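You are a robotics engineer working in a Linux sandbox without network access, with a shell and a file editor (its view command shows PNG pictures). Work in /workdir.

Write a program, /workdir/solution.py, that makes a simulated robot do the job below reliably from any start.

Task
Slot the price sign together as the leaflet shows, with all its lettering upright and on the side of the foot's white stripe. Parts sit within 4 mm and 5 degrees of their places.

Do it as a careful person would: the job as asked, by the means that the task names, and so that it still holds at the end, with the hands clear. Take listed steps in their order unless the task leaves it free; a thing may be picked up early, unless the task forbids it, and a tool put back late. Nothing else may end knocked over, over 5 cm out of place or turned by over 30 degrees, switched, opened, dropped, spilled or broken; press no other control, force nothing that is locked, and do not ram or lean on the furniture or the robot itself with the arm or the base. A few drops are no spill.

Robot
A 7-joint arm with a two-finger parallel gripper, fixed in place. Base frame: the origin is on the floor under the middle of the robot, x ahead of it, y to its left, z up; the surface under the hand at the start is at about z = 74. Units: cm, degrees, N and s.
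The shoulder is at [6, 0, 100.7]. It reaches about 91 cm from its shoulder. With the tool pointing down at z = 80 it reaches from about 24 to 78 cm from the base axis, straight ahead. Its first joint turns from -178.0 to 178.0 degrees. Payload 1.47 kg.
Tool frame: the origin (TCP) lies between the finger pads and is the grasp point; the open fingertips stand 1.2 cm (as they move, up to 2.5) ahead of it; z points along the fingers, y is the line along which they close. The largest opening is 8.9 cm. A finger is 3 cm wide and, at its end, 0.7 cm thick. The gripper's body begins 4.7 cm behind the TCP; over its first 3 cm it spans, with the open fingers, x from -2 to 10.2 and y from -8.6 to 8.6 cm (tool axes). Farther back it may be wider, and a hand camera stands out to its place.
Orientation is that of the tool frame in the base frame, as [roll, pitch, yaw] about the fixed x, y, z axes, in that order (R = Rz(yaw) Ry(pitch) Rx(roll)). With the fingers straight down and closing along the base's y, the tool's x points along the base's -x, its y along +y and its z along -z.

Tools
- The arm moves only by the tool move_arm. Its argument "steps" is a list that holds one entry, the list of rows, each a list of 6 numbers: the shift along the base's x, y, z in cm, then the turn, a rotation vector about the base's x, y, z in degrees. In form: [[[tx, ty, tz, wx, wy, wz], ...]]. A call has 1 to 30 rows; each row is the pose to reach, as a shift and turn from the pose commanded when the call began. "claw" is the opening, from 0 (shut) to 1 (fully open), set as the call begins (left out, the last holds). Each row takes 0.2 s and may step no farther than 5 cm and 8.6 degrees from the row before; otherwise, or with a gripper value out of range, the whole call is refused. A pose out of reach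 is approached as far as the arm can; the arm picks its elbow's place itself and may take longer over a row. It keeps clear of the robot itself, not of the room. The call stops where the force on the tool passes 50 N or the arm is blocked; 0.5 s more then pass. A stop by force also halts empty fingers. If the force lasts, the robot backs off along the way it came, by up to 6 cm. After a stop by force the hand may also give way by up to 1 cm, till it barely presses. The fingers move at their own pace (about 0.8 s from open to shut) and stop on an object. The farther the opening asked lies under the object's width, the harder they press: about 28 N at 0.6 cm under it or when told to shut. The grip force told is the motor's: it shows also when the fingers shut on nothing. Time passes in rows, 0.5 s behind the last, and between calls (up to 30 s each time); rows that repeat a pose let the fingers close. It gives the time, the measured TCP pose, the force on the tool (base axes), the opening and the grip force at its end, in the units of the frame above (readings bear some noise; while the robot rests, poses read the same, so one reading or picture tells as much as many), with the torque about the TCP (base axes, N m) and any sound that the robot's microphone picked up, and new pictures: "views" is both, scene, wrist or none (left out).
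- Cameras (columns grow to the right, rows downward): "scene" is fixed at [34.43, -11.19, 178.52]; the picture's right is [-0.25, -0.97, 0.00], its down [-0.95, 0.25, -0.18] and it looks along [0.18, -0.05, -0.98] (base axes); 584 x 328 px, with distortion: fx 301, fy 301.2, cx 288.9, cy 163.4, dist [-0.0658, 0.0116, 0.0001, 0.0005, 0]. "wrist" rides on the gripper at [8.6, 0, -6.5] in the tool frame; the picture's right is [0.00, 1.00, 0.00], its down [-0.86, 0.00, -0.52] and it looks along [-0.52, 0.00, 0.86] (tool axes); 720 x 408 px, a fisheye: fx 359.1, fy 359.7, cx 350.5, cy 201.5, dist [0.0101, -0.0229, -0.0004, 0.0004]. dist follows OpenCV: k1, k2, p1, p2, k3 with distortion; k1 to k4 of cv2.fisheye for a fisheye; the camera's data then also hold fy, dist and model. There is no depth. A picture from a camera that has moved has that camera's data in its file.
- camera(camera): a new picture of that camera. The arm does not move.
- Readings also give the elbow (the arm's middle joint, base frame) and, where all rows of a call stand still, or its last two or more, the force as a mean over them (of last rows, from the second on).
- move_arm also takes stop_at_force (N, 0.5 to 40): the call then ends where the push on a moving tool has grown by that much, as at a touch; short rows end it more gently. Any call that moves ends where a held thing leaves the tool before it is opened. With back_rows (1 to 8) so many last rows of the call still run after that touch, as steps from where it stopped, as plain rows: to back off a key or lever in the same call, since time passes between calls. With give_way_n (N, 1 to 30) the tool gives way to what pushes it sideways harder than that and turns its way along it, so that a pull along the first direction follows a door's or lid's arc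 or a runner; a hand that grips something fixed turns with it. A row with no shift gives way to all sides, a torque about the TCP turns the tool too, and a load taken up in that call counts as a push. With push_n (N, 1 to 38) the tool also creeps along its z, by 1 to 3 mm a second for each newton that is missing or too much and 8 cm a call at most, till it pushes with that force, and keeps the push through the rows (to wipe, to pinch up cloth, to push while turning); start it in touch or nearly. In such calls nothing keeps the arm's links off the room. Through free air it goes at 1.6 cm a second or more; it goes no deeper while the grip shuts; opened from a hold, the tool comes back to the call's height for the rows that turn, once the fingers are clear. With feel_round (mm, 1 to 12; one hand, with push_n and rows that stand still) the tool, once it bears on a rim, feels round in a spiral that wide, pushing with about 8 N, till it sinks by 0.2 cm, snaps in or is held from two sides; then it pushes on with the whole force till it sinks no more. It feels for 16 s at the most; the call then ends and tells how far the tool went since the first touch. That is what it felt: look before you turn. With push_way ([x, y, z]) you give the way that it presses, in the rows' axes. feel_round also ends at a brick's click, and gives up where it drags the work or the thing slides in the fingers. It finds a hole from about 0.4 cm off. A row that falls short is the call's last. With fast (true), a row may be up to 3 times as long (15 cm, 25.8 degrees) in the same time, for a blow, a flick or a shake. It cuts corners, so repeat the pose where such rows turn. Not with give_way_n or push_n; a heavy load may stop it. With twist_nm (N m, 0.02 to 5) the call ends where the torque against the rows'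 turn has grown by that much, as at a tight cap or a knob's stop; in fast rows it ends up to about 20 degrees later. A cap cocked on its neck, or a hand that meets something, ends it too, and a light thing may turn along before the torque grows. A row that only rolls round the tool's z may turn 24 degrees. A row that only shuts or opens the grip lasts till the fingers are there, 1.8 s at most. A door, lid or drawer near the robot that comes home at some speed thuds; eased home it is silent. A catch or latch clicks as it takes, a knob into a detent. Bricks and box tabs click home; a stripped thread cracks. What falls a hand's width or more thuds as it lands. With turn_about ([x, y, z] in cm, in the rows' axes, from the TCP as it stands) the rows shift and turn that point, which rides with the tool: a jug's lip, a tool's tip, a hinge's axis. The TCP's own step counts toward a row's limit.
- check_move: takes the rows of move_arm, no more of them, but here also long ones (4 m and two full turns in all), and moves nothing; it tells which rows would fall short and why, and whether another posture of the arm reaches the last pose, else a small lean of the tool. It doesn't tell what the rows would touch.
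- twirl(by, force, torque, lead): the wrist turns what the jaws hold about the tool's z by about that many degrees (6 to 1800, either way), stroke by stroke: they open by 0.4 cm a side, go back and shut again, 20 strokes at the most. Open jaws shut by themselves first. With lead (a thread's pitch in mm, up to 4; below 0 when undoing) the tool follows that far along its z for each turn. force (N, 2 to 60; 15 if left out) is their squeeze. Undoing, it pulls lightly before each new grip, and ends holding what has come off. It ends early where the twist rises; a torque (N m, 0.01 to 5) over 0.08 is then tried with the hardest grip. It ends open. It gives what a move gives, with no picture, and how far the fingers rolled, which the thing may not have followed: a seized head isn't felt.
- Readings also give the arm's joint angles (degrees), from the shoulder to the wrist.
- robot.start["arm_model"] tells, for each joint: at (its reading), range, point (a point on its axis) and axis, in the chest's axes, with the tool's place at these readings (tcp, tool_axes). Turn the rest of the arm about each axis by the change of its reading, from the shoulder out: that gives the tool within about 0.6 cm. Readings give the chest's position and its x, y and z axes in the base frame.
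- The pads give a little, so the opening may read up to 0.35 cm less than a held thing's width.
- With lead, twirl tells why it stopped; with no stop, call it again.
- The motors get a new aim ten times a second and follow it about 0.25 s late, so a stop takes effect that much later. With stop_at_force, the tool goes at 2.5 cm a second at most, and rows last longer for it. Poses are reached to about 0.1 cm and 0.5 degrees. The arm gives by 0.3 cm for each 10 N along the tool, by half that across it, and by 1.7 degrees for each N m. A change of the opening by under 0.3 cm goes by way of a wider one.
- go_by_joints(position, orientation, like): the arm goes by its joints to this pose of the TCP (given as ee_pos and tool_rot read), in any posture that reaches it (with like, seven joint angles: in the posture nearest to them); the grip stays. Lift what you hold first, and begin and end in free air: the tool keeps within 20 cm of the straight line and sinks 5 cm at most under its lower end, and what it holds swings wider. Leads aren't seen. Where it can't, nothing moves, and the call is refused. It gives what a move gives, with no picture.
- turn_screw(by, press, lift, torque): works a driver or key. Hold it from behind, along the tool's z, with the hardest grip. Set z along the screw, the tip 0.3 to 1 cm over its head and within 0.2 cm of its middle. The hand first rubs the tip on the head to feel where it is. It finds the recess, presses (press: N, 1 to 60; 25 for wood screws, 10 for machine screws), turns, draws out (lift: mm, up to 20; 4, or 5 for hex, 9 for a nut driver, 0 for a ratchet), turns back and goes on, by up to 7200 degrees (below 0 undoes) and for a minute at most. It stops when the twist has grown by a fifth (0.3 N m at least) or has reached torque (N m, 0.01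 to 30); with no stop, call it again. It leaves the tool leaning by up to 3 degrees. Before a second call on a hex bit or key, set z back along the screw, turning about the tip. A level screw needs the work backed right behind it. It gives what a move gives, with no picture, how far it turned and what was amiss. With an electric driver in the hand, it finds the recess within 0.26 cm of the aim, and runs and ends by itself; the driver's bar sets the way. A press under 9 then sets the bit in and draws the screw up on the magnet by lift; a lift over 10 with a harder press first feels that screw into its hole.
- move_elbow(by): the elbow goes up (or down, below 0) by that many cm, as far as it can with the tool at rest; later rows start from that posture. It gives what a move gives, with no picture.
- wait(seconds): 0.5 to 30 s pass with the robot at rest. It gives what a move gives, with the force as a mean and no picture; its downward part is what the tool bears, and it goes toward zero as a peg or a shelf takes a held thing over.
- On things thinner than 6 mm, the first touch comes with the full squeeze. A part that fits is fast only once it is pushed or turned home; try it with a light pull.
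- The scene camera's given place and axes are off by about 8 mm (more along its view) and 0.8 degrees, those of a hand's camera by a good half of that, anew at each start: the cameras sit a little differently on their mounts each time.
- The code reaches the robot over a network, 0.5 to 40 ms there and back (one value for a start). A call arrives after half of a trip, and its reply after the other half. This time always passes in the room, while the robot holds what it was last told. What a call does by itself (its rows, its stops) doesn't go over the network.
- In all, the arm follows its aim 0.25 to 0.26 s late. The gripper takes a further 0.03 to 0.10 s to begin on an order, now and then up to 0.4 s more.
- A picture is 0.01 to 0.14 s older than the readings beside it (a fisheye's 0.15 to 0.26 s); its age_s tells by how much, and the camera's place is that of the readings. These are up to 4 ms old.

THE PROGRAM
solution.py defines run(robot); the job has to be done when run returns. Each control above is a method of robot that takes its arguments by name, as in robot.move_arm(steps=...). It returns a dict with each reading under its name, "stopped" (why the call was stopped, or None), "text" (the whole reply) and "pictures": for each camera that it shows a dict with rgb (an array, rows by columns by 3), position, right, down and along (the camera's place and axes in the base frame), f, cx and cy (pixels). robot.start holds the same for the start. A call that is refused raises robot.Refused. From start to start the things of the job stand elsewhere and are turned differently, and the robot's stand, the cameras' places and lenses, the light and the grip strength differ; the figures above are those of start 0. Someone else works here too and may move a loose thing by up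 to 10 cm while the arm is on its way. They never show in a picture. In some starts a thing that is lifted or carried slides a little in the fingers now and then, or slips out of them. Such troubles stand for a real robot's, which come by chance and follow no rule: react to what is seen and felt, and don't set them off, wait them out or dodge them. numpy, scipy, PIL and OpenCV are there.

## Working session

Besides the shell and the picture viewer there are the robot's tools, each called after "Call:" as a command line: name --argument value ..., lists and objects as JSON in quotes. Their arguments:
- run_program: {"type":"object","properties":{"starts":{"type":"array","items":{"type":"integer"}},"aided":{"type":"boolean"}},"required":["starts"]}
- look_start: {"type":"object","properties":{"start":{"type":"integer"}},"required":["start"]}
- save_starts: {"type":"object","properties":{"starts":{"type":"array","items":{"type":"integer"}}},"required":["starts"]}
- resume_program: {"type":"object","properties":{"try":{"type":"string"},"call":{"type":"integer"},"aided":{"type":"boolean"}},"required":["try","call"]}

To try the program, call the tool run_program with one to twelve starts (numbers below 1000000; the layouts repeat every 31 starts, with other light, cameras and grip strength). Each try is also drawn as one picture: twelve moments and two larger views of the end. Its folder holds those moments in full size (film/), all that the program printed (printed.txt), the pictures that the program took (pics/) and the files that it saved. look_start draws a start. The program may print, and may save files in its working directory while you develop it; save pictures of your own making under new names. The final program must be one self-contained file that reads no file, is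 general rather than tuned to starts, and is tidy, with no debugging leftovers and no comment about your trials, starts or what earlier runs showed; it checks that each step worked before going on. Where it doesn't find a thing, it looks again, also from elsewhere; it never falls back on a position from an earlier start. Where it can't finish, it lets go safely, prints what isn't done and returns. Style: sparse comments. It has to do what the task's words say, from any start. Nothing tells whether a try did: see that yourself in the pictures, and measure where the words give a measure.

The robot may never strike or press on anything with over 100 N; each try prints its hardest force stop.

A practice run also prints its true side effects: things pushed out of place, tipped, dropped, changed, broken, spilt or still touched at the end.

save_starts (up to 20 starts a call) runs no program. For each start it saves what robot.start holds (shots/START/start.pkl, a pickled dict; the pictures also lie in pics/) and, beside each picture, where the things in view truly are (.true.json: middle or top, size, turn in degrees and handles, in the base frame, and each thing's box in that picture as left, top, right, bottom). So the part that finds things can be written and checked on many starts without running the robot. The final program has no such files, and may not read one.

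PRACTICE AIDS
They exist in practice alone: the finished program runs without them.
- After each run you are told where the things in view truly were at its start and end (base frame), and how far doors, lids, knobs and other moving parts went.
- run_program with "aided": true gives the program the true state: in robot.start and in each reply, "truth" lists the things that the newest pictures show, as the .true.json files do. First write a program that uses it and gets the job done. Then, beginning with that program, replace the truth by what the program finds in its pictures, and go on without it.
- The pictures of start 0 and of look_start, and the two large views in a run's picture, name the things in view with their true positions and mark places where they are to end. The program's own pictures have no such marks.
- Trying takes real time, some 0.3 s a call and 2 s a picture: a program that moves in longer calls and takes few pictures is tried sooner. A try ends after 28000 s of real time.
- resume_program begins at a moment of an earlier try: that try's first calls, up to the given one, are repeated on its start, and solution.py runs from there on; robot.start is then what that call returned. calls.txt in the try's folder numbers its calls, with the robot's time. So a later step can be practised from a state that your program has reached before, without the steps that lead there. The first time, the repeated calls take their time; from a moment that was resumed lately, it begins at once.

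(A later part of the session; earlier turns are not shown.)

```bash
cd /workdir; ls runs | tail -30; cat dev/h1.py dev/t4.py dev/truth.py dev/mont.py; grep -v '^   #' runs/013_start8/trace.txt | cut -c1-220 | head -150
```

```text
002_start1
004_start0
005_start0
006_start0
007_start0
008_start0
009_start0
010_start1
010_start11
010_start14
010_start17
010_start21
010_start22
010_start25
010_start27
010_start29
010_start30
010_start5
010_start8
011_start15
012_start15
013_start1
013_start17
013_start2
013_start8
from lib import *
d=sys.argv[1]
L=loadlog('../runs/'+d)
last=None
for n,(name,kw,r) in enumerate(L):
    if isinstance(r,dict) and r.get('truth') and 'ee_pos' in r and r['finger_force']>15 and 'wrist' in (r.get('pictures') or {}):
        T=toolof(r)
        tr=r['truth']; tr=tr['things'] if isinstance(tr,dict) else tr
        t=min(tr,key=lambda t:norm(np.array(t['centre'])-T[:3,3]))
        if norm(np.array(t['centre'])-T[:3,3])<6: print(n,r['clock'],t['name'],apply(inv(T),np.array(t['centre'])),t['tilt'],t['yaw'],r['tool_rot'],r['gripper_width'])
from lib import *
from truth import truth
import time
def err(s,part,pose):
    nm={'foot':'sign foot','header':'header rail','upright':'grooved upright'}.get(part.name,part.name)
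    c=[t for t in truth(s%31) if t['name']==nm]
    t=min(c,key=lambda t:norm(np.array(t['centre'])-pose[:3,3]))
    return np.r_[pose[:3,3]-t['centre'],(yawof(pose)-t['yaw']+90)%180-90]
if __name__=='__main__':
  for s in map(int,sys.argv[1:]):
    cam=Camera(); V=logviews(f'../runs/010_start{s}',cam); sc=Scene(cam); sc.learn_cast(V); t0=time.time()
    for part in sc.parts:
        fits=sc.find(part,V)
        print(s,part.name,' | '.join(f'{err(s,part,f.pose)} {f.seen:.0f} {f.match:.2f} {f.tint:.2f}' for f in fits),round(time.time()-t0,1))
        if fits: part.pose=fits[0].pose
import json,pickle,numpy as np
def truth(i):
    T={}
    for c in ('scene','wrist'):
        for t in json.load(open(f'/workdir/shots/{i}/pics/000_{c}.true.json'))['things']:
            T[(t['name'],tuple(t['centre']))]=t
    return list(T.values())
def start(i): return pickle.load(open(f'/workdir/shots/{i}/start.pkl','rb'))
import sys,pickle,cv2,numpy as np
def mont(ims,cols,out,scale=1):
    ims=[cv2.resize(i,None,fx=scale,fy=scale,interpolation=cv2.INTER_CUBIC if scale>1 else cv2.INTER_AREA) for i in ims]
    while len(ims)%cols: ims.append(ims[0]*0)
    cv2.imwrite(out,np.vstack([np.hstack(ims[i:i+cols]) for i in range(0,len(ims),cols)]))
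if __name__=='__main__':
    S=pickle.load(open(sys.argv[1]+'/shots.pkl','rb'))
    idx=eval(sys.argv[2]); ims=[]
    for i in idx:
        im=S[i]['pic']['rgb'][...,::-1].copy(); cv2.putText(im,str(i),(5,25),0,.8,(0,255,255),2); ims.append(im)
    mont(ims,int(sys.argv[3]),'/workdir/v/a.png',float(sys.argv[4]) if len(sys.argv)>4 else 1)
survey [('foot', (array([65.32, -7.57, 75.54]), -69)), ('blue nam', (array([60.86, 21.67, 77.04]), 101)), ('blue pri', (array([77.16, 13.83, 77.04]), 94)), ('red name', (array([50.02, 19.57, 77.04]), 101)), ('red pric', 
sign cost 0
plan upright 0.64 [ 0.   -0.71  0.71] [-0.    1.89 -4.  ] [0. 0. 0.] 4.8 [ -57.95   48.19   14.03   90.77   61.37   31.21 -110.34]
hover [-0.06 -0.03 -0.  ] 0.052491825427048326
held upright [-0.    0.01 -0.06  0.18 -0.49 -0.16] [0.04 0.01 0.06 0.21 0.53 0.22] 119 0.83 1.00
bias [-0.    0.01 -0.06] [ 0.18 -0.49 -0.16]
held upright [-0.28 -0.02  0.04  0.06  0.19 -0.05] [0.04 0.01 0.06 0.21 0.48 0.22] 126 0.81 1.00
SLID 0.284049579896686 0.20662751415067357
sign [-0.04  0.03  0.    0.   -0.   -0.13] [0.02 0.03 0.   0.   0.   0.09] 73 1.00 0.99
lower [ 0.05 -0.04  1.43] [-0.1 -0.9 -0.5] True
  push [-0.46  0.2  -0.11]
lower [ 0.12 -0.01  0.74] [-2.1  0.1  2.4] False
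lower [0.2  0.02 0.03] [ 0.2 -0.7  0.1] True
inspect upright [ 0.01  0.01  0.07  0.35 -0.06  0.68] 242 0.61 1.00 [65.31 -7.59 75.54] -69.1
sign cost 0
plan upright 1.95 [ 0.   -0.71  0.71] [-0.    1.89 -4.  ] [0. 0. 0.] 4.8 [ -55.8    50.11    7.18   96.77 -100.04  -31.82   51.75]
hover [-0.08 -0.06 -0.  ] 0.053246708681721294
held upright [ 0.01  0.02 -0.16 -0.15 -1.14  0.16] [0.04 0.01 0.06 0.21 0.54 0.22] 119 0.86 1.00
bias [ 0.01  0.02 -0.16] [-0.15 -1.14  0.16]
held upright [-0.25  0.03  0.17  0.17  0.58 -0.17] [0.05 0.01 0.06 0.21 0.56 0.22] 112 0.84 1.00
SLID 0.30075259942533544 0.6285230191739993
sign [-0.06  0.03  0.    0.    0.   -0.16] [0.01 0.01 0.   0.   0.   0.09] 243 0.78 1.00
lower [0.02 0.04 1.31] [ 0.  -0.2 -1.7] True
  push [-0.69 -0.72 -0.17]
lower [ 0.06  0.05 -0.1 ] [ 0.9 -0.6  0.4] True
inspect upright [-0.01  0.01  0.01  0.23 -0.04 -0.23] 178 0.87 1.00 [65.29 -7.56 75.54] -69.1
sign cost 0
plan upright 1.34 [ 0.   -0.71  0.71] [-0.    1.89 -4.  ] [0. 0. 0.] 4.8 [-86.45  54.85  47.49 116.47 -12.47  -5.86 -48.59]
hover [-0.09 -0.06 -0.  ] 0.00037651980842151345
held upright [-0.    0.05 -0.04  0.02 -0.24 -0.02] [0.04 0.01 0.06 0.21 0.55 0.22] 112 0.94 1.00
bias [-0.    0.05 -0.04] [ 0.02 -0.24 -0.02]
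held upright [ 0.28 -0.03 -0.11 -0.11  8.63  0.11] [0.04 0.01 0.06 0.21 0.47 0.22] 128 0.80 1.00
SLID 0.31952425614625585 0.6537176171550656
sign [-0.01 -0.03  0.    0.   -0.   -0.08] [0.02 0.02 0.   0.   0.   0.12] 238 0.94 1.00
lower [-0.06 -0.06  1.15] [ 0.3  0.1 -1.2] False
lower [ 0.08 -0.    0.06] [ 0.2  0.  -0.1] True
inspect upright [ 0.03 -0.03  0.   -0.28 -0.38  0.13] 233 0.98 1.00 [65.29 -7.55 75.54] -69.0
sign cost 0
plan blue name slat 0.28 [ 0.  0. -1.] [0.  0.  3.1] [0. 0. 0.] 3.2 [ 24.22  34.06  -3.06  98.1    2.31  47.89 -80.66]
hover [ 0.07 -0.08 -0.  ] 0.11704819823163365
held blue name slat [-0.01  0.08  0.02  0.76  0.16  0.11] [0.01 0.01 0.06 0.13 0.24 0.05] 152 0.85 1.00
bias [-0.01  0.08  0.02] [0.76 0.16 0.11]
held blue name slat [-0.02  0.03  0.03 -0.03  0.    0.  ] [0.01 0.01 0.06 0.12 0.24 0.05] 149 0.85 0.99
sign [ 0.09 -0.16 -0.    0.   -0.   -0.13] [0.01 0.01 0.   0.   0.   0.06] 158 0.78 0.96
lower [ 0.   -0.03 15.16] [ 0.2  0.1 -1. ] False
lower [-0.04  0.12  5.11] [-0.3  0.3 -0.4] False
lower [ 0.01 -0.03  4.43] [-0.1 -0.1  0. ] False
inspect blue name slat [-0.01  0.02 -0.02  1.59  0.06  0.14] 191 1.00 0.84 [65.3  -7.54 75.54] -69.0
sign cost 0
plan blue price slat 1.21 [-0.  0. -1.] [0.  0.  3.1] [5. 0. 0.] 3.4000000000000004 [ 17.97  60.43 -13.51  54.2   12.61  61.59  91.92]
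hover [ 0.03  0.21 -0.  ] 0.24237807795755736
held blue price slat [ 0.08  0.    0.02  0.06 -0.54 -0.17] [0.03 0.01 0.04 0.15 0.29 0.13] 116 0.75 1.00
bias [0.08 0.   0.02] [ 0.06 -0.54 -0.17]
held blue price slat [ 0.02 -0.05 -0.01  0.01  0.78  0.16] [0.03 0.01 0.03 0.15 0.25 0.15] 93 0.85 1.00
SLID 0.05798098642997928 0.7956886311228838
sign [-0.03  0.1   0.   -0.   -0.   -0.12] [0.01 0.01 0.   0.   0.   0.04] 464 0.43 1.00
held blue price slat [ 0.01  0.01 -0.02 -0.08  0.08  0.05] [0.03 0.01 0.03 0.15 0.27 0.14] 94 0.83 1.00
sign [-0.01  0.07  0.   -0.   -0.    0.07] [0.01 0.01 0.   0.   0.   0.04] 460 0.47 1.00
held blue price slat [-0.03  0.02 -0.03 -0.03 -0.04  0.07] [0.03 0.01 0.03 0.15 0.26 0.13] 96 0.81 1.00
sign [-0.03  0.05  0.   -0.   -0.    0.04] [0.01 0.01 0.   0.   0.   0.04] 459 0.67 0.98
lower [ 0.01 -0.12 15.92] [-0.7 -0.4  0.8] True
held blue price slat [-0.03  0.01 -0.01  0.02 -0.11  0.11] [0.03 0.01 0.03 0.14 0.27 0.14] 94 0.86 1.00
sign [-0.01  0.08  0.   -0.   -0.   -0.14] [0.01 0.01 0.   0.   0.   0.04] 471 0.59 0.99
lower [-0.01  0.07 15.22] [-0.2  0.4 -0.4] False
lower [-0.15  0.04  5.13] [ 0.5 -0.3 -0.8] False
lower [-0.08  0.01  4.63] [-0.3 -0.5 -0.4] False
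inspect blue price slat [ 0.    0.01 -0.    1.9   0.08 -0.06] 78 1.00 0.97 [65.24 -7.56 75.54] -69.1
sign cost 0
plan red name slat 0.34 [ 0.  0. -1.] [0.  0.  3.1] [0. 0. 0.] 3.2 [ 27.07  16.93  -3.06 125.46   1.46  37.64 -77.89]
hover [ 0.08 -0.06  0.  ] 0.027179335742907436
held red name slat [-0.01  0.11 -0.16  0.48 -0.   -0.  ] [0.01 0.01 0.06 0.14 0.23 0.06] 143 0.83 0.99
bias [-0.01  0.11 -0.16] [ 0.48 -0.   -0.  ]
held red name slat [-0.01 -0.04  0.22  0.12 -0.    0.16] [0.01 0.01 0.05 0.14 0.26 0.04] 157 0.82 0.91
SLID 0.2265601898014163 0.20227964179765454
sign [ 0.1  -0.16 -0.   -0.    0.   -0.06] [0.01 0.01 0.   0.   0.   0.06] 158 0.78 0.97
lower [-0.06 -0.05 10.61] [-0.3  0.5 -0.2] False
lower [-0.03  0.    0.6 ] [-0.8 -0.5 -0.4] False
lower [-0.02 -0.02 -0.24] [0.1 0.4 0.3] True
inspect red name slat [ 0.01  0.03  0.02  1.95 -0.4   0.  ] 183 0.99 0.76 [65.27 -7.52 75.54] -69.1
sign cost 0
plan red price slat 2.8 [ 0.    0.57 -0.82] [0.  0.  1.9] [0. 0. 0.] 8.5 [ 27.93  59.76 -22.23  74.45  35.    15.86 -13.45]
hover [-0.04 -0.01 -0.  ] 0.06824112624440273
held red price slat [-0.11 -0.01  0.02  0.01 -1.67  0.15] [0.04 0.02 0.03 0.2  0.2  0.24] 142 0.46 0.94
held red price slat [ 0.32  0.02  0.66 -0.22 21.42  0.04] [0.04 0.02 0.05 0.19 0.42 0.23] 124 0.67 1.00
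SLID 0.236732948475631 1.4400701036291776
lower [-0.13 -0.32  0.64] [0.7 0.5 0. ] True
  push [ 0.49 -0.01 -0.06]
lower [-0.25 -0.23 -0.32] [-0.6  0.1  1.1] True
plan red price slat 0.37 [-0.  0. -1.] [0.  0.  3.1] [0. 0. 0.] 3.2 [ 34.1   17.04 -10.21 125.46   4.86  37.85  99.55]
hover [-0.22 -0.14 -0.  ] 0.44446317407856967
held red price slat [ -1.17  -0.01   0.37  -0.22 -22.7   -0.15] [0.04 0.01 0.04 0.19 1.92 0.13] 116 0.61 1.00
bias [-0.08 -0.01  0.17] [-0.19 -2.7  -0.19]
held red price slat [ -1.14  -0.03   0.13  -0.43 -17.85   0.02] [0.03 0.01 0.03 0.16 0.23 0.13] 97 0.80 0.99
SLID 0.06353004462403838 2.1947407423617475
sign [-0.01 -0.06 -0.   -0.   -0.   -0.07] [0.01 0.01 0.   0.   0.   0.04] 493 0.86 0.97
lower [ 0.02  0.16 10.6 ] [-0.7 -0.1 -0.2] False
lower [-0.23  0.05  0.8 ] [-0.4  0.  -0.5] False
lower [ 0.06  0.15 -0.  ] [-0.9 -0.5  0.8] True
inspect red price slat [-0.    0.02  0.02  1.72 -0.23  0.15] 78 1.00 0.81 [65.33 -7.53 75.54] -68.9
sign cost 0
plan yellow name slat 0.17 [-0.  0. -1.] [0.  0.  3.1] [0. 0. 0.] 3.2 [ 33.49  25.67 -11.58 112.53   7.4   42.49  96.72]
hover [-0.2  -0.03  0.  ] 0.312714334641988
held yellow name slat [ 0.44 -0.03  0.09 -0.61  7.68 -0.03] [0.01 0.01 0.06 0.14 0.25 0.05] 157 0.85 0.94
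bias [ 0.   -0.03  0.06] [-0.61 -0.32  0.01]
held yellow name slat [ 0.02  0.01 -0.04  0.26  0.38 -0.  ] [0.01 0.01 0.06 0.12 0.24 0.04] 166 0.83 0.95
sign [-0.05 -0.07 -0.   -0.   -0.   -0.33] [0.01 0.02 0.   0.   0.   0.09] 132 0.78 0.99
lower [ 0.09 -0.01  6.09] [ 0.4 -0.2 -0.6] False
lower [ 0.05 -0.16  0.69] [-0.9  0.7 -0.4] False
lower [ 0.13  0.   -0.03] [ 0.7 -0.9  1. ] True
inspect yellow name slat [ 0.    0.03  0.06  3.16 -0.14 -0.15] 193 0.95 0.99 [65.35 -7.51 75.54] -69.0
sign cost 0
plan yellow price slat 0.17 [-0.  0. -1.] [0.  0.  3.1] [0. 0. 0.] 3.2 [ 19.68  51.18 -12.84  69.55  11.48  60.48  91.09]
hover [0.09 0.15 0.  ] 0.6146345479945227
held yellow price slat [-0.01 -0.05  0.05 -0.24 -1.45  0.28] [0.03 0.01 0.03 0.16 0.24 0.14] 94 0.88 0.90
bias [-0.01 -0.05  0.05] [-0.24 -1.45  0.28]
held yellow price slat [ 0.04  0.04 -0.03 -0.08  0.73 -0.06] [0.03 0.01 0.03 0.15 0.24 0.14] 97 0.81 0.99
SLID 0.06266946441699024 0.7395560818614914
sign [-0.08 -0.08  0.   -0.    0.   -0.21] [0.01 0.01 0.   0.   0.   0.04] 507 0.81 0.95
lower [-0.1  -0.04  6.1 ] [ 0.1  0.3 -0.1] False
lower [-0.16 -0.12  0.89] [-0.1 -0.3 -1.3] False
lower [-0.02 -0.08  0.01] [-0.7  0.1  0.8] True
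inspect yellow price slat [-0.    0.03 -0.    2.93 -0.03  0.05] 78 1.00 0.99 [65.35 -7.51 75.54] -68.9
sign cost 0
plan header 0.19 [-0.  0. -1.] [0.  0.  1.8] [0. 0. 0.] 5.4 [-10.09  12.94  -7.93 135.88   3.41  31.34  89.97]
hover [0.03 0.   0.  ] 0.029447159358019174
held header [ 0.01 -0.01 -0.07 -0.    0.1   0.06] [0.99 0.01 0.02 0.3  0.27 0.07] 60 0.85 0.98
bias [ 0.01 -0.01 -0.07] [-0.    0.1   0.06]
held header [-0.   -0.01  0.   -0.   -0.08 -0.05] [1.   0.01 0.03 0.3  0.26 0.06] 52 0.88 0.99
sign [0. 0. 0. 0. 0. 0.] [3. 3. 0. 0. 0. 6.] 0 0.00 0.00
>> Trouble: the arm was stopped: the held thing left the tool; the commanded pose is now the measured one 512.3
survey [('foot', (array([65.32, -7.57, 75.54]), -69)), ('blue nam', (array([63.98, -4.07, 79.24]), -69)), ('blue pri', (array([ 68.09, -14.81,  79.24]), -69)), ('red name', (array([63.98, -4.07, 83.84]), -69)), ('red pri
survey [('foot', (array([65.26, -7.57, 75.54]), -69)), ('blue nam', (array([63.92, -4.07, 79.24]), -69)), ('blue pri', (array([ 68.04, -14.8 ,  79.24]), -69)), ('red name', (array([63.92, -4.07, 83.84]), -69)), ('red pri
sign cost 0
>> Trouble: the header is no longer where it was 565.3
survey [('foot', (array([65.31, -7.56, 75.54]), -69)), ('blue nam', (array([63.97, -4.06, 79.24]), -69)), ('blue pri', (array([ 68.08, -14.8 ,  79.24]), -69)), ('red name', (array([63.97, -4.06, 83.84]), -69)), ('red pri
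survey [('foot', (array([65.24, -7.58, 75.54]), -69)), ('blue nam', (array([63.9 , -4.07, 79.24]), -69)), ('blue pri', (array([ 68.02, -14.81,  79.24]), -69)), ('red name', (array([63.9 , -4.07, 83.84]), -69)), ('red pri
survey [('foot', (array([65.29, -7.54, 75.54]), -69)), ('blue nam', (array([63.95, -4.04, 79.24]), -69)), ('blue pri', (array([ 68.07, -14.77,  79.24]), -69)), ('red name', (array([63.95, -4.04, 83.84]), -69)), ('red pri
sign cost 0
>> Trouble: the header is not to be found 618.8
survey [('foot', (array([65.31, -7.54, 75.54]), -69)), ('blue nam', (array([63.97, -4.04, 79.24]), -69)), ('blue pri', (array([ 68.09, -14.78,  79.24]), -69)), ('red name', (array([63.97, -4.04, 83.84]), -69)), ('red pri
survey [('foot', (array([65.27, -7.56, 75.54]), -69)), ('blue nam', (array([63.92, -4.06, 79.24]), -69)), ('blue pri', (array([ 68.05, -14.8 ,  79.24]), -69)), ('red name', (array([63.92, -4.06, 83.84]), -69)), ('red pri
survey [('foot', (array([65.3 , -7.52, 75.54]), -69)), ('blue nam', (array([63.96, -4.01, 79.24]), -69)), ('blue pri', (array([ 68.07, -14.75,  79.24]), -69)), ('red name', (array([63.96, -4.01, 83.84]), -69)), ('red pri
sign cost 0
>> Trouble: the header is not to be found 671.6
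```

```bash
cd /workdir && grep -n -A22 '^plan header' runs/013_start8/trace.txt | cut -c1-260 | head -40; echo; grep -n -A60 '^plan header' runs/013_start17/trace.txt | cut -c1-230 | grep -v survey | head -120
```

```text
404:plan header 0.19 [-0.  0. -1.] [0.  0.  1.8] [0. 0. 0.] 5.4 [-10.09  12.94  -7.93 135.88   3.41  31.34  89.97]
405-   #281 474.8 go_b [44.92, -20.25, 97.31] [-179.7, 0.3, -110.5] [-13, -6, -13, 122, -1, 63, 84] F [0.2, 0.7, -0.4] w 8.86   
406-   #282 475.9 move [44.93, -20.26, 97.29] [179.7, 0.1, -110.5] [-13, -5, -13, 122, -1, 63, 84] F [-0.05, -0.21, 0.03] w 5.46 PIC  
407-hover [0.03 0.   0.  ] 0.029447159358019174
408-   #283 477.5 move [47.3, -13.77, 82.22] [179.9, 0.1, -110.6] [-9, 7, -8, 135, 2, 38, 90] F [1.0, 0.5, 0.4] w 5.46   
409-   #284 478.5 move [47.62, -13.66, 82.19] [180.0, 0.2, -110.6] [-9, 7, -8, 134, 2, 38, 90] F [0.4, 0.8, 0.4] w 5.46   
410-   #285 479.4 move [47.43, -13.57, 82.1] [180.0, 0.2, -110.6] [-9, 7, -8, 135, 2, 37, 90] F [-0.1, -0.2, -0.3] w 5.46   
411-   #286 481.5 move [47.2, -13.62, 78.23] [179.9, 0.2, -110.6] [-9, 12, -8, 136, 3, 31, 89] F [-0.5, -0.5, -0.2] w 5.46   
412-   #287 482.4 move [47.6, -13.59, 78.28] [180.0, 0.2, -110.6] [-9, 13, -8, 135, 3, 31, 89] F [0.7, 1.2, 0.7] w 5.46   
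413-   #288 483.3 move [47.49, -13.6, 78.24] [180.0, 0.2, -110.6] [-9, 12, -8, 135, 3, 31, 89] F [0.9, -0.2, -0.1] w 5.46   
414-   #289 484.7 move [47.46, -13.59, 78.22] [179.9, 0.2, -110.6] [-9, 12, -8, 135, 3, 31, 89] F [-0.17, 0.18, 0.18] w 3.02 PIC  
415-held header [ 0.01 -0.01 -0.07 -0.    0.1   0.06] [0.99 0.01 0.02 0.3  0.27 0.07] 60 0.85 0.98
416-bias [ 0.01 -0.01 -0.07] [-0.    0.1   0.06]
417-   #290 485.7 move [47.54, -13.72, 79.75] [180.0, 0.2, -110.7] [-9, 10, -8, 135, 3, 34, 89] F [-0.3, 1.8, -3.3] w 3.02   
418-   #291 487.7 move [47.43, -13.72, 100.05] [179.9, 0.2, -110.6] [-8, -7, -9, 119, -1, 68, 93] F [0.4, -0.3, -2.4] w 3.02   
419-   #292 489.4 go_b [65.35, -7.48, 100.02] [179.9, 0.1, -68.7] [-10, 25, 4, 78, -1, 77, 62] F [-0.5, 0.4, -3.4] w 3.02   
420-   #293 490.5 move [65.36, -7.5, 99.91] [179.9, 0.1, -68.8] [-10, 25, 4, 78, -1, 76, 62] F [-0.04, -0.26, -2.33] w 3.02 PIC  
421-held header [-0.   -0.01  0.   -0.   -0.08 -0.05] [1.   0.01 0.03 0.3  0.26 0.06] 52 0.88 0.99
422-sign [0. 0. 0. 0. 0. 0.] [3. 3. 0. 0. 0. 6.] 0 0.00 0.00
423-   #294 492.7 go_b [68.08, -10.23, 105.46] [180.0, -16.0, -45.1] [-2, 20, -4, 80, -9, 66, 41] F [0.0, -0.2, -1.7] w 3.02   
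424-   #295 493.8 move [68.08, -10.25, 105.51] [180.0, -16.0, -45.0] [-2, 20, -4, 80, -9, 67, 41] F [-0.1, -0.2, -2.52] w 3.02 PIC  
425-   #296 504.7 go_b [55.93, 14.02, 108.01] [179.8, -30.9, 0.0] [15, -13, 2, 123, -13, 40, 26] F [0.0, -0.1, -2.4] w 3.02   
426-   #297 505.9 move [55.96, 14.01, 108.0] [179.8, -30.9, -0.1] [15, -13, 2, 123, -13, 40, 26] F [0.28, 0.24, -2.94] w 3.02 PIC  

474:plan header 0.46 [-0.  0. -1.] [0.  0.  1.8] [0. 0. 0.] 5.4 [ -40.41   11.88   -0.61  137.45    0.24   30.68 -102.34]
475-   #318 551.7 go_b [41.73, -21.98, 97.26] [179.9, 0.0, 61.2] [-32, -9, 1, 126, 0, 63, -93] F [0.7, 0.6, 0.1] w 8.89   
476-   #319 552.8 move [41.72, -22.04, 97.17] [179.9, -0.1, 61.2] [-32, -9, 0, 126, 0, 62, -93] F [-0.05, 0.26, -0.03] w 5.4 PIC  
477-hover [ 0.02 -0.02  0.  ] 0.026246091189284622
478-   #320 554.4 move [38.27, -28.08, 82.03] [180.0, -0.1, 61.2] [-36, 6, -4, 136, 1, 37, -103] F [-0.9, 0.6, -0.5] w 5.4   
479-   #321 555.4 move [38.52, -28.23, 82.16] [179.9, -0.1, 61.2] [-36, 6, -4, 136, 1, 37, -103] F [-0.3, 0.3, 0.3] w 5.4   
480-   #322 557.5 move [38.43, -28.08, 78.31] [180.0, -0.1, 61.2] [-36, 11, -4, 137, 1, 31, -103] F [-0.4, -0.6, 0.8] w 5.4   
481-   #323 558.4 move [38.36, -28.2, 78.05] [179.9, -0.1, 61.2] [-36, 12, -4, 137, 2, 30, -103] F [-0.6, -1.0, 0.7] w 5.4   
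482-   #324 559.7 move [38.4, -28.19, 78.06] [179.9, -0.1, 61.2] [-36, 12, -4, 137, 2, 30, -103] F [-0.16, -0.12, 0.33] w 3.01 PIC  
483-held header [ 0.01  0.03 -0.03  0.01 -7.97  0.06] [0.99 0.01 0.03 0.3  0.27 0.07] 52 0.85 0.99
484-bias [ 0.26  0.03 -0.05] [0.   0.03 0.06]
485-   #325 560.9 move [38.33, -28.29, 79.63] [179.9, -0.1, 61.2] [-36, 9, -4, 137, 1, 33, -103] F [-0.9, 0.5, -2.9] w 3.01   
486-   #326 562.9 move [38.54, -28.29, 100.14] [179.9, -0.1, 61.2] [-35, -8, -5, 120, 0, 67, -101] F [0.6, 0.3, -1.7] w 3.01   
487-   #327 567.0 go_b [60.05, -17.2, 100.0] [179.9, -0.1, -89.4] [-10, 18, -8, 88, 2, 73, 70] F [0.5, -0.2, -2.8] w 3.01   
488-   #328 568.1 move [60.05, -17.21, 99.81] [179.9, -0.1, -89.4] [-10, 18, -8, 88, 2, 73, 70] F [0.33, -0.25, -2.69] w 3.01 PIC  
489-held header [ 0.    0.01  0.    0.    0.13 -0.03] [1.   0.01 0.03 0.3  0.27 0.07] 52 0.87 1.00
490-sign [0. 0. 0. 0. 0. 0.] [3. 3. 0. 0. 0. 6.] 0 0.00 0.00
491-   #329 569.6 go_b [60.08, -21.07, 105.51] [-179.9, -16.1, -90.3] [-9, 16, -7, 84, -13, 75, 77] F [-0.6, 0.4, -2.4] w 3.01   
492-   #330 570.7 move [60.08, -21.07, 105.46] [-179.9, -16.1, -90.3] [-9, 16, -7, 84, -13, 75, 77] F [-0.06, 0.02, -2.69] w 3.01 PIC  
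493-   #331 578.3 go_b [56.01, 14.05, 107.95] [179.7, -30.9, 0.1] [17, -13, 0, 123, -14, 41, 27] F [-0.9, -0.4, -2.1] w 3.01   
494-   #332 579.4 move [56.04, 14.04, 107.96] [179.7, -30.8, 0.0] [17, -13, 0, 123, -14, 41, 27] F [0.07, -0.02, -2.5] w 3.01 PIC  
495-   #333 581.8 go_b [53.97, -34.02, 107.95] [179.8, -31.2, -0.1] [-32, 3, -9, 104, 26, 51, -54] F [-1.3, 0.2, -3.8] w 3.01   
496-   #334 582.9 move [53.99, -34.02, 107.96] [179.9, -31.2, -0.1] [-32, 3, -9, 104, 26, 51, -54] F [-0.06, 0.04, -2.42] w 3.01 PIC  
497-   #335 585.9 go_b [54.94, -27.38, 100.07] [-180.0, -0.1, -89.9] [-23, 16, -6, 90, 1, 73, 59] F [-0.4, -1.0, -2.4] w 3.01   
498-   #336 587.0 move [54.97, -27.37, 100.03] [-180.0, -0.2, -89.8] [-23, 16, -6, 90, 1, 73, 59] F [-0.13, -0.11, -2.68] w 3.01 PIC  
499-   #337 590.3 go_b [47.05, 1.95, 100.05] [180.0, -0.2, 69.8] [3, -12, -1, 124, 0, 67, -67] F [-0.6, -0.2, -2.7] w 3.01   
500-   #338 591.4 move [47.05, 1.96, 100.07] [180.0, -0.2, 69.8] [3, -12, -1, 124, 0, 67, -67] F [-0.08, 0.08, -2.63] w 3.01 PIC  
502-   #339 606.5 go_b [60.03, -17.18, 100.02] [-179.9, -0.3, -88.9] [-10, 18, -9, 88, 2, 73, 69] F [0.2, -0.5, -1.6] w 3.01   
503-   #340 607.6 move [60.05, -17.24, 99.71] [-179.9, -0.3, -88.8] [-10, 18, -9, 89, 2, 72, 69] F [0.37, -0.03, -2.81] w 3.01 PIC  
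504-held header [-0.    0.05  0.28  0.01 -0.01 -0.03] [1.   0.01 0.02 0.3  0.26 0.06] 55 0.89 1.00
505-SLID 0.28844550488971543 0.03505169397058743
506-sign [0. 0. 0. 0. 0. 0.] [3. 3. 0. 0. 0. 6.] 0 0.00 0.00
507-   #341 608.9 move [59.96, -17.27, 100.25] [-179.9, -0.3, -88.8] [-10, 17, -9, 88, 2, 73, 69] F [0.4, -0.6, -2.3] w 3.01   
508-   #342 609.9 go_b [60.02, -21.02, 105.47] [180.0, -15.8, -90.1] [-8, 16, -7, 84, -13, 75, 76] F [0.2, 1.0, -2.6] w 3.01   
509-   #343 611.0 move [60.01, -21.05, 105.45] [180.0, -15.8, -90.1] [-8, 16, -7, 84, -13, 75, 76] F [0.02, -0.18, -2.31] w 3.01 PIC  
510-   #344 619.8 go_b [55.96, 13.97, 108.0] [-180.0, -31.0, -0.1] [17, -13, 1, 123, -14, 40, 27] F [1.0, -0.7, -2.5] w 3.01   
511-   #345 621.0 move [55.99, 13.99, 107.98] [-180.0, -31.0, -0.2] [17, -13, 1, 123, -14, 40, 27] F [0.24, 0.18, -2.73] w 3.01 PIC  
512-   #346 623.5 go_b [53.99, -34.01, 107.98] [-179.9, -30.8, -0.5] [-32, 3, -9, 103, 26, 51, -53] F [-0.1, 0.8, -2.2] w 3.01   
513-   #347 624.7 move [53.94, -34.0, 108.01] [-179.9, -30.8, 0.0] [-32, 3, -9, 103, 26, 52, -54] F [0.13, -0.58, -2.53] w 3.01 PIC  
514-   #348 627.7 go_b [54.97, -27.41, 100.28] [179.8, -0.1, -89.9] [-23, 17, -6, 89, 1, 73, 59] F [-0.4, 0.6, -2.4] w 3.01   
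515-   #349 628.8 move [55.0, -27.39, 100.31] [179.8, -0.1, -89.8] [-23, 17, -6, 89, 1, 73, 59] F [0.18, -0.08, -2.61] w 3.01 PIC  
516-   #350 632.1 go_b [47.02, 1.9, 100.35] [-179.7, 0.2, 70.0] [3, -12, -1, 123, 0, 68, -67] F [0.1, 0.7, -3.1] w 3.01   
517-   #351 633.2 move [47.04, 1.89, 100.29] [179.9, 0.0, 69.9] [3, -12, -1, 124, 0, 68, -67] F [-0.19, 0.06, -2.65] w 3.01 PIC  
519-   #352 649.3 go_b [60.04, -17.24, 100.27] [-180.0, -0.1, -88.9] [-9, 18, -9, 87, 3, 74, 69] F [0.4, 0.3, -2.1] w 3.01   
520-   #353 650.4 move [60.17, -17.34, 100.0] [-180.0, -0.1, -88.8] [-10, 18, -9, 87, 3, 73, 69] F [0.17, -0.29, -2.72] w 3.01 PIC  
521-held header [-0.   -0.02  0.   -0.01 -0.04 -0.06] [1.   0.01 0.02 0.3  0.26 0.06] 54 0.89 1.00
522-sign [0. 0. 0. 0. 0. 0.] [3. 3. 0. 0. 0. 6.] 0 0.00 0.00
523-   #354 652.3 go_b [60.04, -21.14, 105.41] [179.7, -15.8, -90.0] [-8, 16, -7, 83, -13, 75, 76] F [0.5, -0.4, -2.6] w 3.01   
524-   #355 653.5 move [60.05, -21.11, 105.49] [-180.0, -16.1, -90.0] [-8, 16, -7, 84, -13, 75, 76] F [0.16, -0.28, -2.46] w 3.01 PIC  
525-   #356 664.1 go_b [55.96, 14.0, 108.0] [179.8, -30.8, 0.0] [17, -13, 1, 123, -14, 41, 27] F [0.2, 0.3, -2.6] w 3.01   
526-   #357 665.3 move [55.99, 14.0, 107.98] [179.8, -30.8, 0.0] [17, -13, 1, 123, -14, 41, 27] F [0.14, -0.05, -2.42] w 3.01 PIC  
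527-   #358 667.7 go_b [53.98, -34.05, 108.01] [179.8, -31.2, -0.2] [-31, 3, -10, 104, 26, 51, -54] F [0.0, -0.1, -3.0] w 3.01   
528-   #359 668.8 move [53.92, -34.04, 107.93] [179.9, -31.2, -0.2] [-31, 3, -10, 104, 26, 51, -54] F [-0.13, -0.18, -2.43] w 3.01 PIC  
529-   #360 671.8 go_b [55.03, -27.4, 100.38] [-179.9, -0.2, -89.8] [-22, 16, -7, 89, 2, 73, 59] F [0.2, -0.3, -2.3] w 3.01   
530-   #361 673.0 move [55.02, -27.4, 100.4] [-179.9, -0.2, -89.7] [-22, 16, -7, 89, 2, 73, 59] F [-0.13, 0.08, -2.37] w 3.01 PIC  
531-   #362 676.2 go_b [47.05, 1.91, 100.3] [-179.8, 0.0, 70.1] [4, -12, -2, 124, 0, 68, -67] F [0.5, 0.5, -2.6] w 3.01   
532-   #363 677.4 move [47.06, 1.91, 100.29] [-179.9, 0.0, 70.1] [5, -12, -2, 124, 0, 68, -67] F [0.0, 0.06, -2.65] w 3.01 PIC  
534-   #364 694.9 go_b [60.05, -17.23, 100.25] [-179.9, 0.0, -88.9] [-9, 18, -9, 88, 3, 73, 69] F [-1.0, 0.1, -2.2] w 3.01   
```

View /workdir/runs/013_start8/film.png

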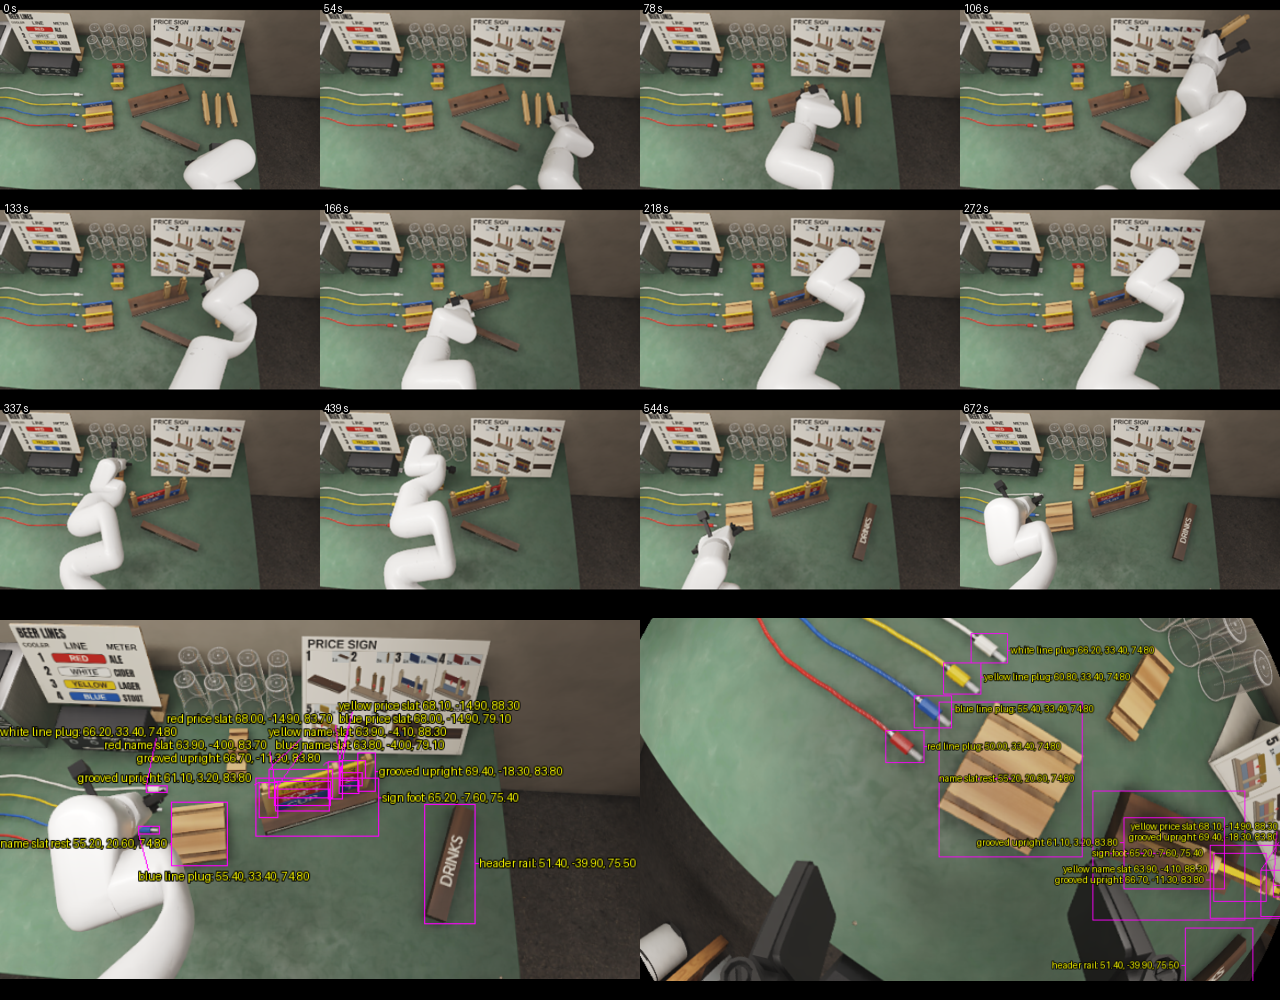

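```bash
cd /workdir && sed -n 427,434p runs/013_start8/trace.txt | cut -c1-260; echo; grep -n -B12 -A3 'left the tool' runs/013_start17/trace.txt | cut -c1-230 | grep -v survey | head -60; grep -n 'SLID\|^held header' runs/013_start17/trace.txt | tail -40; cd dev; python3 h1.py 013_start17 | tail -42; python3 h1.py 013_start8 | tail -8
```

```text
   #298 508.3 go_b [53.99, -34.0, 107.94] [179.8, -31.2, -0.2] [-36, 3, -5, 104, 26, 51, -54] F [-0.5, -0.2, -3.2] w 3.02   
   #299 509.4 move [53.99, -33.97, 107.97] [179.8, -31.2, -0.2] [-35, 3, -5, 104, 26, 50, -54] F [-0.11, 0.13, -2.45] w 3.02 PIC  
   #300 512.3 go_b [55.13, -27.72, 100.63] [-179.8, -3.2, -80.6] [-22, 15, -6, 91, 0, 71, 51] F [-0.2, -0.9, -0.4] w 0.0  the held thing left the tool; the commanded pose is now the measured one ['heard: thud']
>> Trouble: the arm was stopped: the held thing left the tool; the commanded pose is now the measured one 512.3
   #301 513.2 move [55.12, -27.71, 100.72] [-179.7, -3.3, -80.5] [-22, 15, -6, 91, 0, 70, 51] F [-0.26, -0.04, -0.1] w 0.0   
   #302 514.7 go_b [55.99, 14.04, 107.98] [179.6, -31.0, -0.1] [8, -13, 9, 123, -11, 40, 25] F [-0.6, 0.5, 0.0] w 0.0   
   #303 516.6 move [56.01, 14.0, 108.01] [179.8, -30.9, 0.1] [8, -13, 9, 123, -11, 40, 24] F [-0.16, -0.09, 0.09] w 8.88 PIC  
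   #304 519.0 go_b [53.94, -34.05, 108.04] [-179.7, -30.9, -0.2] [-32, 3, -9, 103, 26, 52, -54] F [0.5, -0.3, 0.3] w 8.88   

646-   #452 1023.1 move [55.95, 14.01, 108.36] [-179.9, -30.7, 0.0] [18, -13, 0, 123, -14, 41, 26] F [0.24, -0.22, -2.63] w 3.01 PIC  
647-   #453 1026.3 go_b [53.99, -33.95, 108.38] [179.9, -30.9, -0.1] [-33, 3, -8, 103, 26, 52, -53] F [-0.6, 0.6, -1.8] w 3.01   
648-   #454 1028.2 move [53.99, -33.96, 108.38] [179.9, -30.9, -0.1] [-33, 3, -8, 103, 26, 52, -53] F [-0.06, 0.01, -2.48] w 3.01 PIC  
649-   #455 1031.2 go_b [55.01, -27.41, 102.07] [179.8, -0.1, -89.9] [-24, 16, -6, 86, 1, 76, 59] F [-0.3, 0.2, -2.1] w 3.01   
650-   #456 1032.3 move [55.0, -27.44, 102.09] [179.8, -0.1, -89.9] [-24, 16, -6, 86, 1, 76, 59] F [0.06, 0.1, -2.56] w 3.01 PIC  
651-   #457 1035.6 go_b [46.98, 1.92, 102.07] [179.9, 0.0, 70.0] [3, -13, -1, 121, 0, 71, -67] F [0.5, 0.5, -2.7] w 3.01   
652-   #458 1036.7 move [47.02, 1.92, 102.07] [179.9, 0.0, 69.9] [3, -13, -1, 121, 0, 71, -67] F [-0.01, -0.14, -2.52] w 3.01 PIC  
654->> Trouble: the header would not go in 1036.7
655-   #459 1052.3 move [47.02, 1.92, 102.08] [179.9, 0.0, 69.9] [3, -13, -1, 121, 0, 71, -67] F [-0.26, 0.03, -2.73] w 3.01   
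656-   #460 1054.9 go_b [55.93, 13.98, 108.39] [-179.8, -31.0, 0.2] [15, -13, 2, 123, -12, 41, 25] F [0.6, 0.2, -2.4] w 3.01   
657-   #461 1056.0 move [55.93, 13.97, 108.37] [-179.8, -31.0, 0.2] [15, -13, 2, 123, -12, 41, 25] F [-0.09, -0.56, -2.63] w 3.01 PIC  
658:   #462 1057.6 go_b [59.9, -2.76, 108.08] [-179.7, -31.1, -2.0] [-8, -10, 5, 121, 2, 37, -3] F [-0.1, -3.4, 0.1] w 0.02  the held thing left the tool; the commanded pose is now the measured one ['heard: thud, thud']
27:SLID 0.1801839363738303 0.11185335011017751
65:SLID 0.17583702514883845 0.5522651243079405
107:SLID 0.22077842023566344 0.5135071811377774
259:SLID 0.5655674907532252 0.6876066435254141
302:SLID 0.034420398327798356 0.8011073127472612
391:SLID 0.092745735708143 1.796121605140841
457:SLID 0.24651720954347056 1.4227388244181494
483:held header [ 0.01  0.03 -0.03  0.01 -7.97  0.06] [0.99 0.01 0.03 0.3  0.27 0.07] 52 0.85 0.99
489:held header [ 0.    0.01  0.    0.    0.13 -0.03] [1.   0.01 0.03 0.3  0.27 0.07] 52 0.87 1.00
504:held header [-0.    0.05  0.28  0.01 -0.01 -0.03] [1.   0.01 0.02 0.3  0.26 0.06] 55 0.89 1.00
505:SLID 0.28844550488971543 0.03505169397058743
521:held header [-0.   -0.02  0.   -0.01 -0.04 -0.06] [1.   0.01 0.02 0.3  0.26 0.06] 54 0.89 1.00
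536:held header [ 0.    0.    0.04  0.   -0.03 -0.07] [1.   0.01 0.02 0.3  0.26 0.06] 55 0.89 1.00
551:held header [-0.   -0.03  0.02 -0.01 -0.06 -0.06] [1.   0.01 0.02 0.3  0.26 0.06] 55 0.89 1.00
566:held header [-0.    0.    0.4   0.   -0.02 -0.02] [1.   0.01 0.02 0.3  0.26 0.06] 59 0.88 1.00
567:SLID 0.4025627479868865 0.02628309620358984
583:held header [-0.   -0.01 -0.   -0.   -0.08  0.03] [1.   0.01 0.02 0.3  0.26 0.06] 59 0.92 1.00
598:held header [-0.   -0.01  0.37 -0.   -0.17 -0.01] [1.   0.01 0.02 0.3  0.26 0.05] 62 0.97 1.00
599:SLID 0.37442595067496737 0.17158560242888954
624:held header [-0.   -0.01  0.94 -0.    0.24 -0.02] [1.   0.01 0.02 0.3  0.27 0.05] 71 0.96 1.00
625:SLID 0.9352436382512735 0.23790455661382034
641:held header [ 0.   -0.01 -0.05 -0.   -0.11 -0.01] [1.   0.01 0.02 0.3  0.26 0.05] 72 0.97 1.00
375 724.8 header rail [-0.13 -0.01  2.06] 0 70.0 [-179.9, -0.1, 69.9] 3.01
377 744.6 header rail [-0.19 -0.05  2.16] 0 -89.0 [-179.9, 0.0, -88.9] 3.01
379 747.7 header rail [-0.16  0.01  2.11] 16 -90.0 [-179.8, -15.8, -89.9] 3.01
381 760.0 header rail [-0.18 -0.03  2.1 ] 31 0.0 [180.0, -31.1, -0.2] 3.01
383 763.7 header rail [-0.2  -0.03  2.12] 31 0.0 [179.9, -30.8, 0.2] 3.01
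385 767.8 header rail [-0.16  0.    2.14] 0 -90.0 [-179.9, -0.1, -89.7] 3.01
387 772.3 header rail [-0.25  0.01  2.52] 0 70.0 [179.9, -0.1, 69.8] 3.01
389 793.0 header rail [-0.14  0.03  2.51] 0 -89.0 [-179.9, 0.0, -89.0] 3.01
392 796.8 header rail [-0.21  0.06  2.51] 16 -90.0 [-180.0, -15.9, -90.0] 3.01
394 809.6 header rail [-0.19  0.04  2.45] 31 0.0 [-179.9, -30.9, 0.1] 3.01
396 813.1 header rail [-0.15  0.02  2.48] 31 0.0 [180.0, -31.0, 0.1] 3.01
398 817.3 header rail [-0.18 -0.02  2.53] 0 -90.0 [180.0, -0.1, -89.8] 3.01
400 821.7 header rail [-0.23 -0.01  2.52] 0 70.0 [-180.0, 0.0, 69.8] 3.01
402 840.9 header rail [-0.14 -0.04  2.46] 0 -89.0 [180.0, -0.3, -88.8] 3.01
404 843.8 header rail [-0.18  0.02  2.48] 16 -90.0 [179.9, -15.8, -89.9] 3.01
406 855.6 header rail [-0.35 -0.01  2.77] 31 0.0 [-180.0, -30.9, 0.1] 3.01
408 859.2 header rail [-0.28 -0.03  2.84] 31 0.0 [-179.8, -31.1, 0.0] 3.01
410 863.4 header rail [-0.31 -0.04  2.84] 0 -90.0 [179.9, 0.0, -89.8] 3.01
412 867.8 header rail [-0.34 -0.    2.8 ] 0 70.0 [-180.0, 0.0, 69.8] 3.01
414 886.9 header rail [-0.37 -0.04  2.87] 0 -89.0 [180.0, -0.2, -89.0] 3.01
417 890.6 header rail [-0.43  0.02  3.23] 16 -90.0 [-179.9, -15.9, -90.2] 3.01
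419 900.9 header rail [-0.38  0.02  3.25] 31 0.0 [179.8, -30.9, 0.1] 3.01
421 904.4 header rail [-0.39 -0.02  3.24] 31 0.0 [180.0, -30.9, 0.1] 3.01
423 908.6 header rail [-0.46  0.03  3.17] 0 -90.0 [180.0, 0.1, -90.0] 3.01
425 913.0 header rail [-0.4  -0.01  3.16] 0 70.0 [179.9, 0.0, 70.2] 3.01
427 942.1 header rail [-0.4   0.01  3.19] 35 30.0 [180.0, -35.1, 30.1] 3.01
429 946.2 header rail [-0.73 -0.    3.77] 31 0.0 [-179.9, -31.1, 0.1] 3.01
431 950.1 header rail [-0.77  0.    3.79] 35 -40.0 [-179.9, -34.8, -39.9] 3.01
433 953.8 header rail [-0.76 -0.01  3.77] 20 -70.0 [-179.7, -19.9, -70.1] 3.01
435 971.7 header rail [-0.79 -0.03  3.77] 0 -89.0 [-179.8, -0.3, -89.2] 3.01
438 975.1 header rail [-0.79 -0.03  3.83] 16 -90.0 [179.9, -16.1, -90.1] 3.01
440 984.0 header rail [-0.78  0.    3.83] 31 0.0 [-179.9, -30.9, -0.1] 3.01
442 987.5 header rail [-0.76 -0.02  3.74] 31 0.0 [179.8, -31.2, 0.2] 3.01
444 991.7 header rail [-0.84 -0.04  3.76] 0 -90.0 [179.9, 0.1, -89.9] 3.01
446 996.1 header rail [-0.78 -0.    3.74] 0 70.0 [-179.9, 0.0, 69.8] 3.01
448 1010.0 header rail [-0.76 -0.04  3.79] 0 -89.0 [-180.0, -0.3, -88.9] 3.01
450 1013.0 header rail [-0.82 -0.03  3.82] 16 -90.0 [-179.9, -16.0, -90.0] 3.01
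452 1023.1 header rail [-0.79  0.02  3.79] 30 0.0 [-179.9, -30.7, 0.0] 3.01
454 1028.2 header rail [-0.85 -0.07  3.78] 31 0.0 [179.9, -30.9, -0.1] 3.01
456 1032.3 header rail [-0.85 -0.01  3.79] 0 -90.0 [179.8, -0.1, -89.9] 3.01
458 1036.7 header rail [-0.75  0.03  4.37] 1 70.0 [179.9, 0.0, 69.9] 3.01
461 1056.0 header rail [-0.75 -0.01  4.3 ] 32 0.0 [-179.8, -31.0, 0.2] 3.01
244 417.5 yellow name slat [0.07 0.   3.21] 0 -69.0 [-179.8, 0.1, -69.0] 0.8
264 446.6 yellow price slat [ 0.21 -0.02  3.17] 1 -86.0 [-179.9, 0.0, -85.8] 0.81
268 454.4 yellow price slat [0.19 0.05 3.2 ] 0 -69.0 [-179.9, 0.2, -69.0] 0.81
289 484.7 header rail [0.13 0.01 2.02] 0 -111.0 [179.9, 0.2, -110.6] 3.02
293 490.5 header rail [ 0.11 -0.    2.01] 0 -69.0 [179.9, 0.1, -68.8] 3.02
295 493.8 header rail [0.09 0.02 1.91] 16 -45.0 [180.0, -16.0, -45.0] 3.02
297 505.9 header rail [0.16 0.   1.96] 31 0.0 [179.8, -30.9, -0.1] 3.02
299 509.4 header rail [0.08 0.02 2.  ] 31 0.0 [179.8, -31.2, -0.2] 3.02
```

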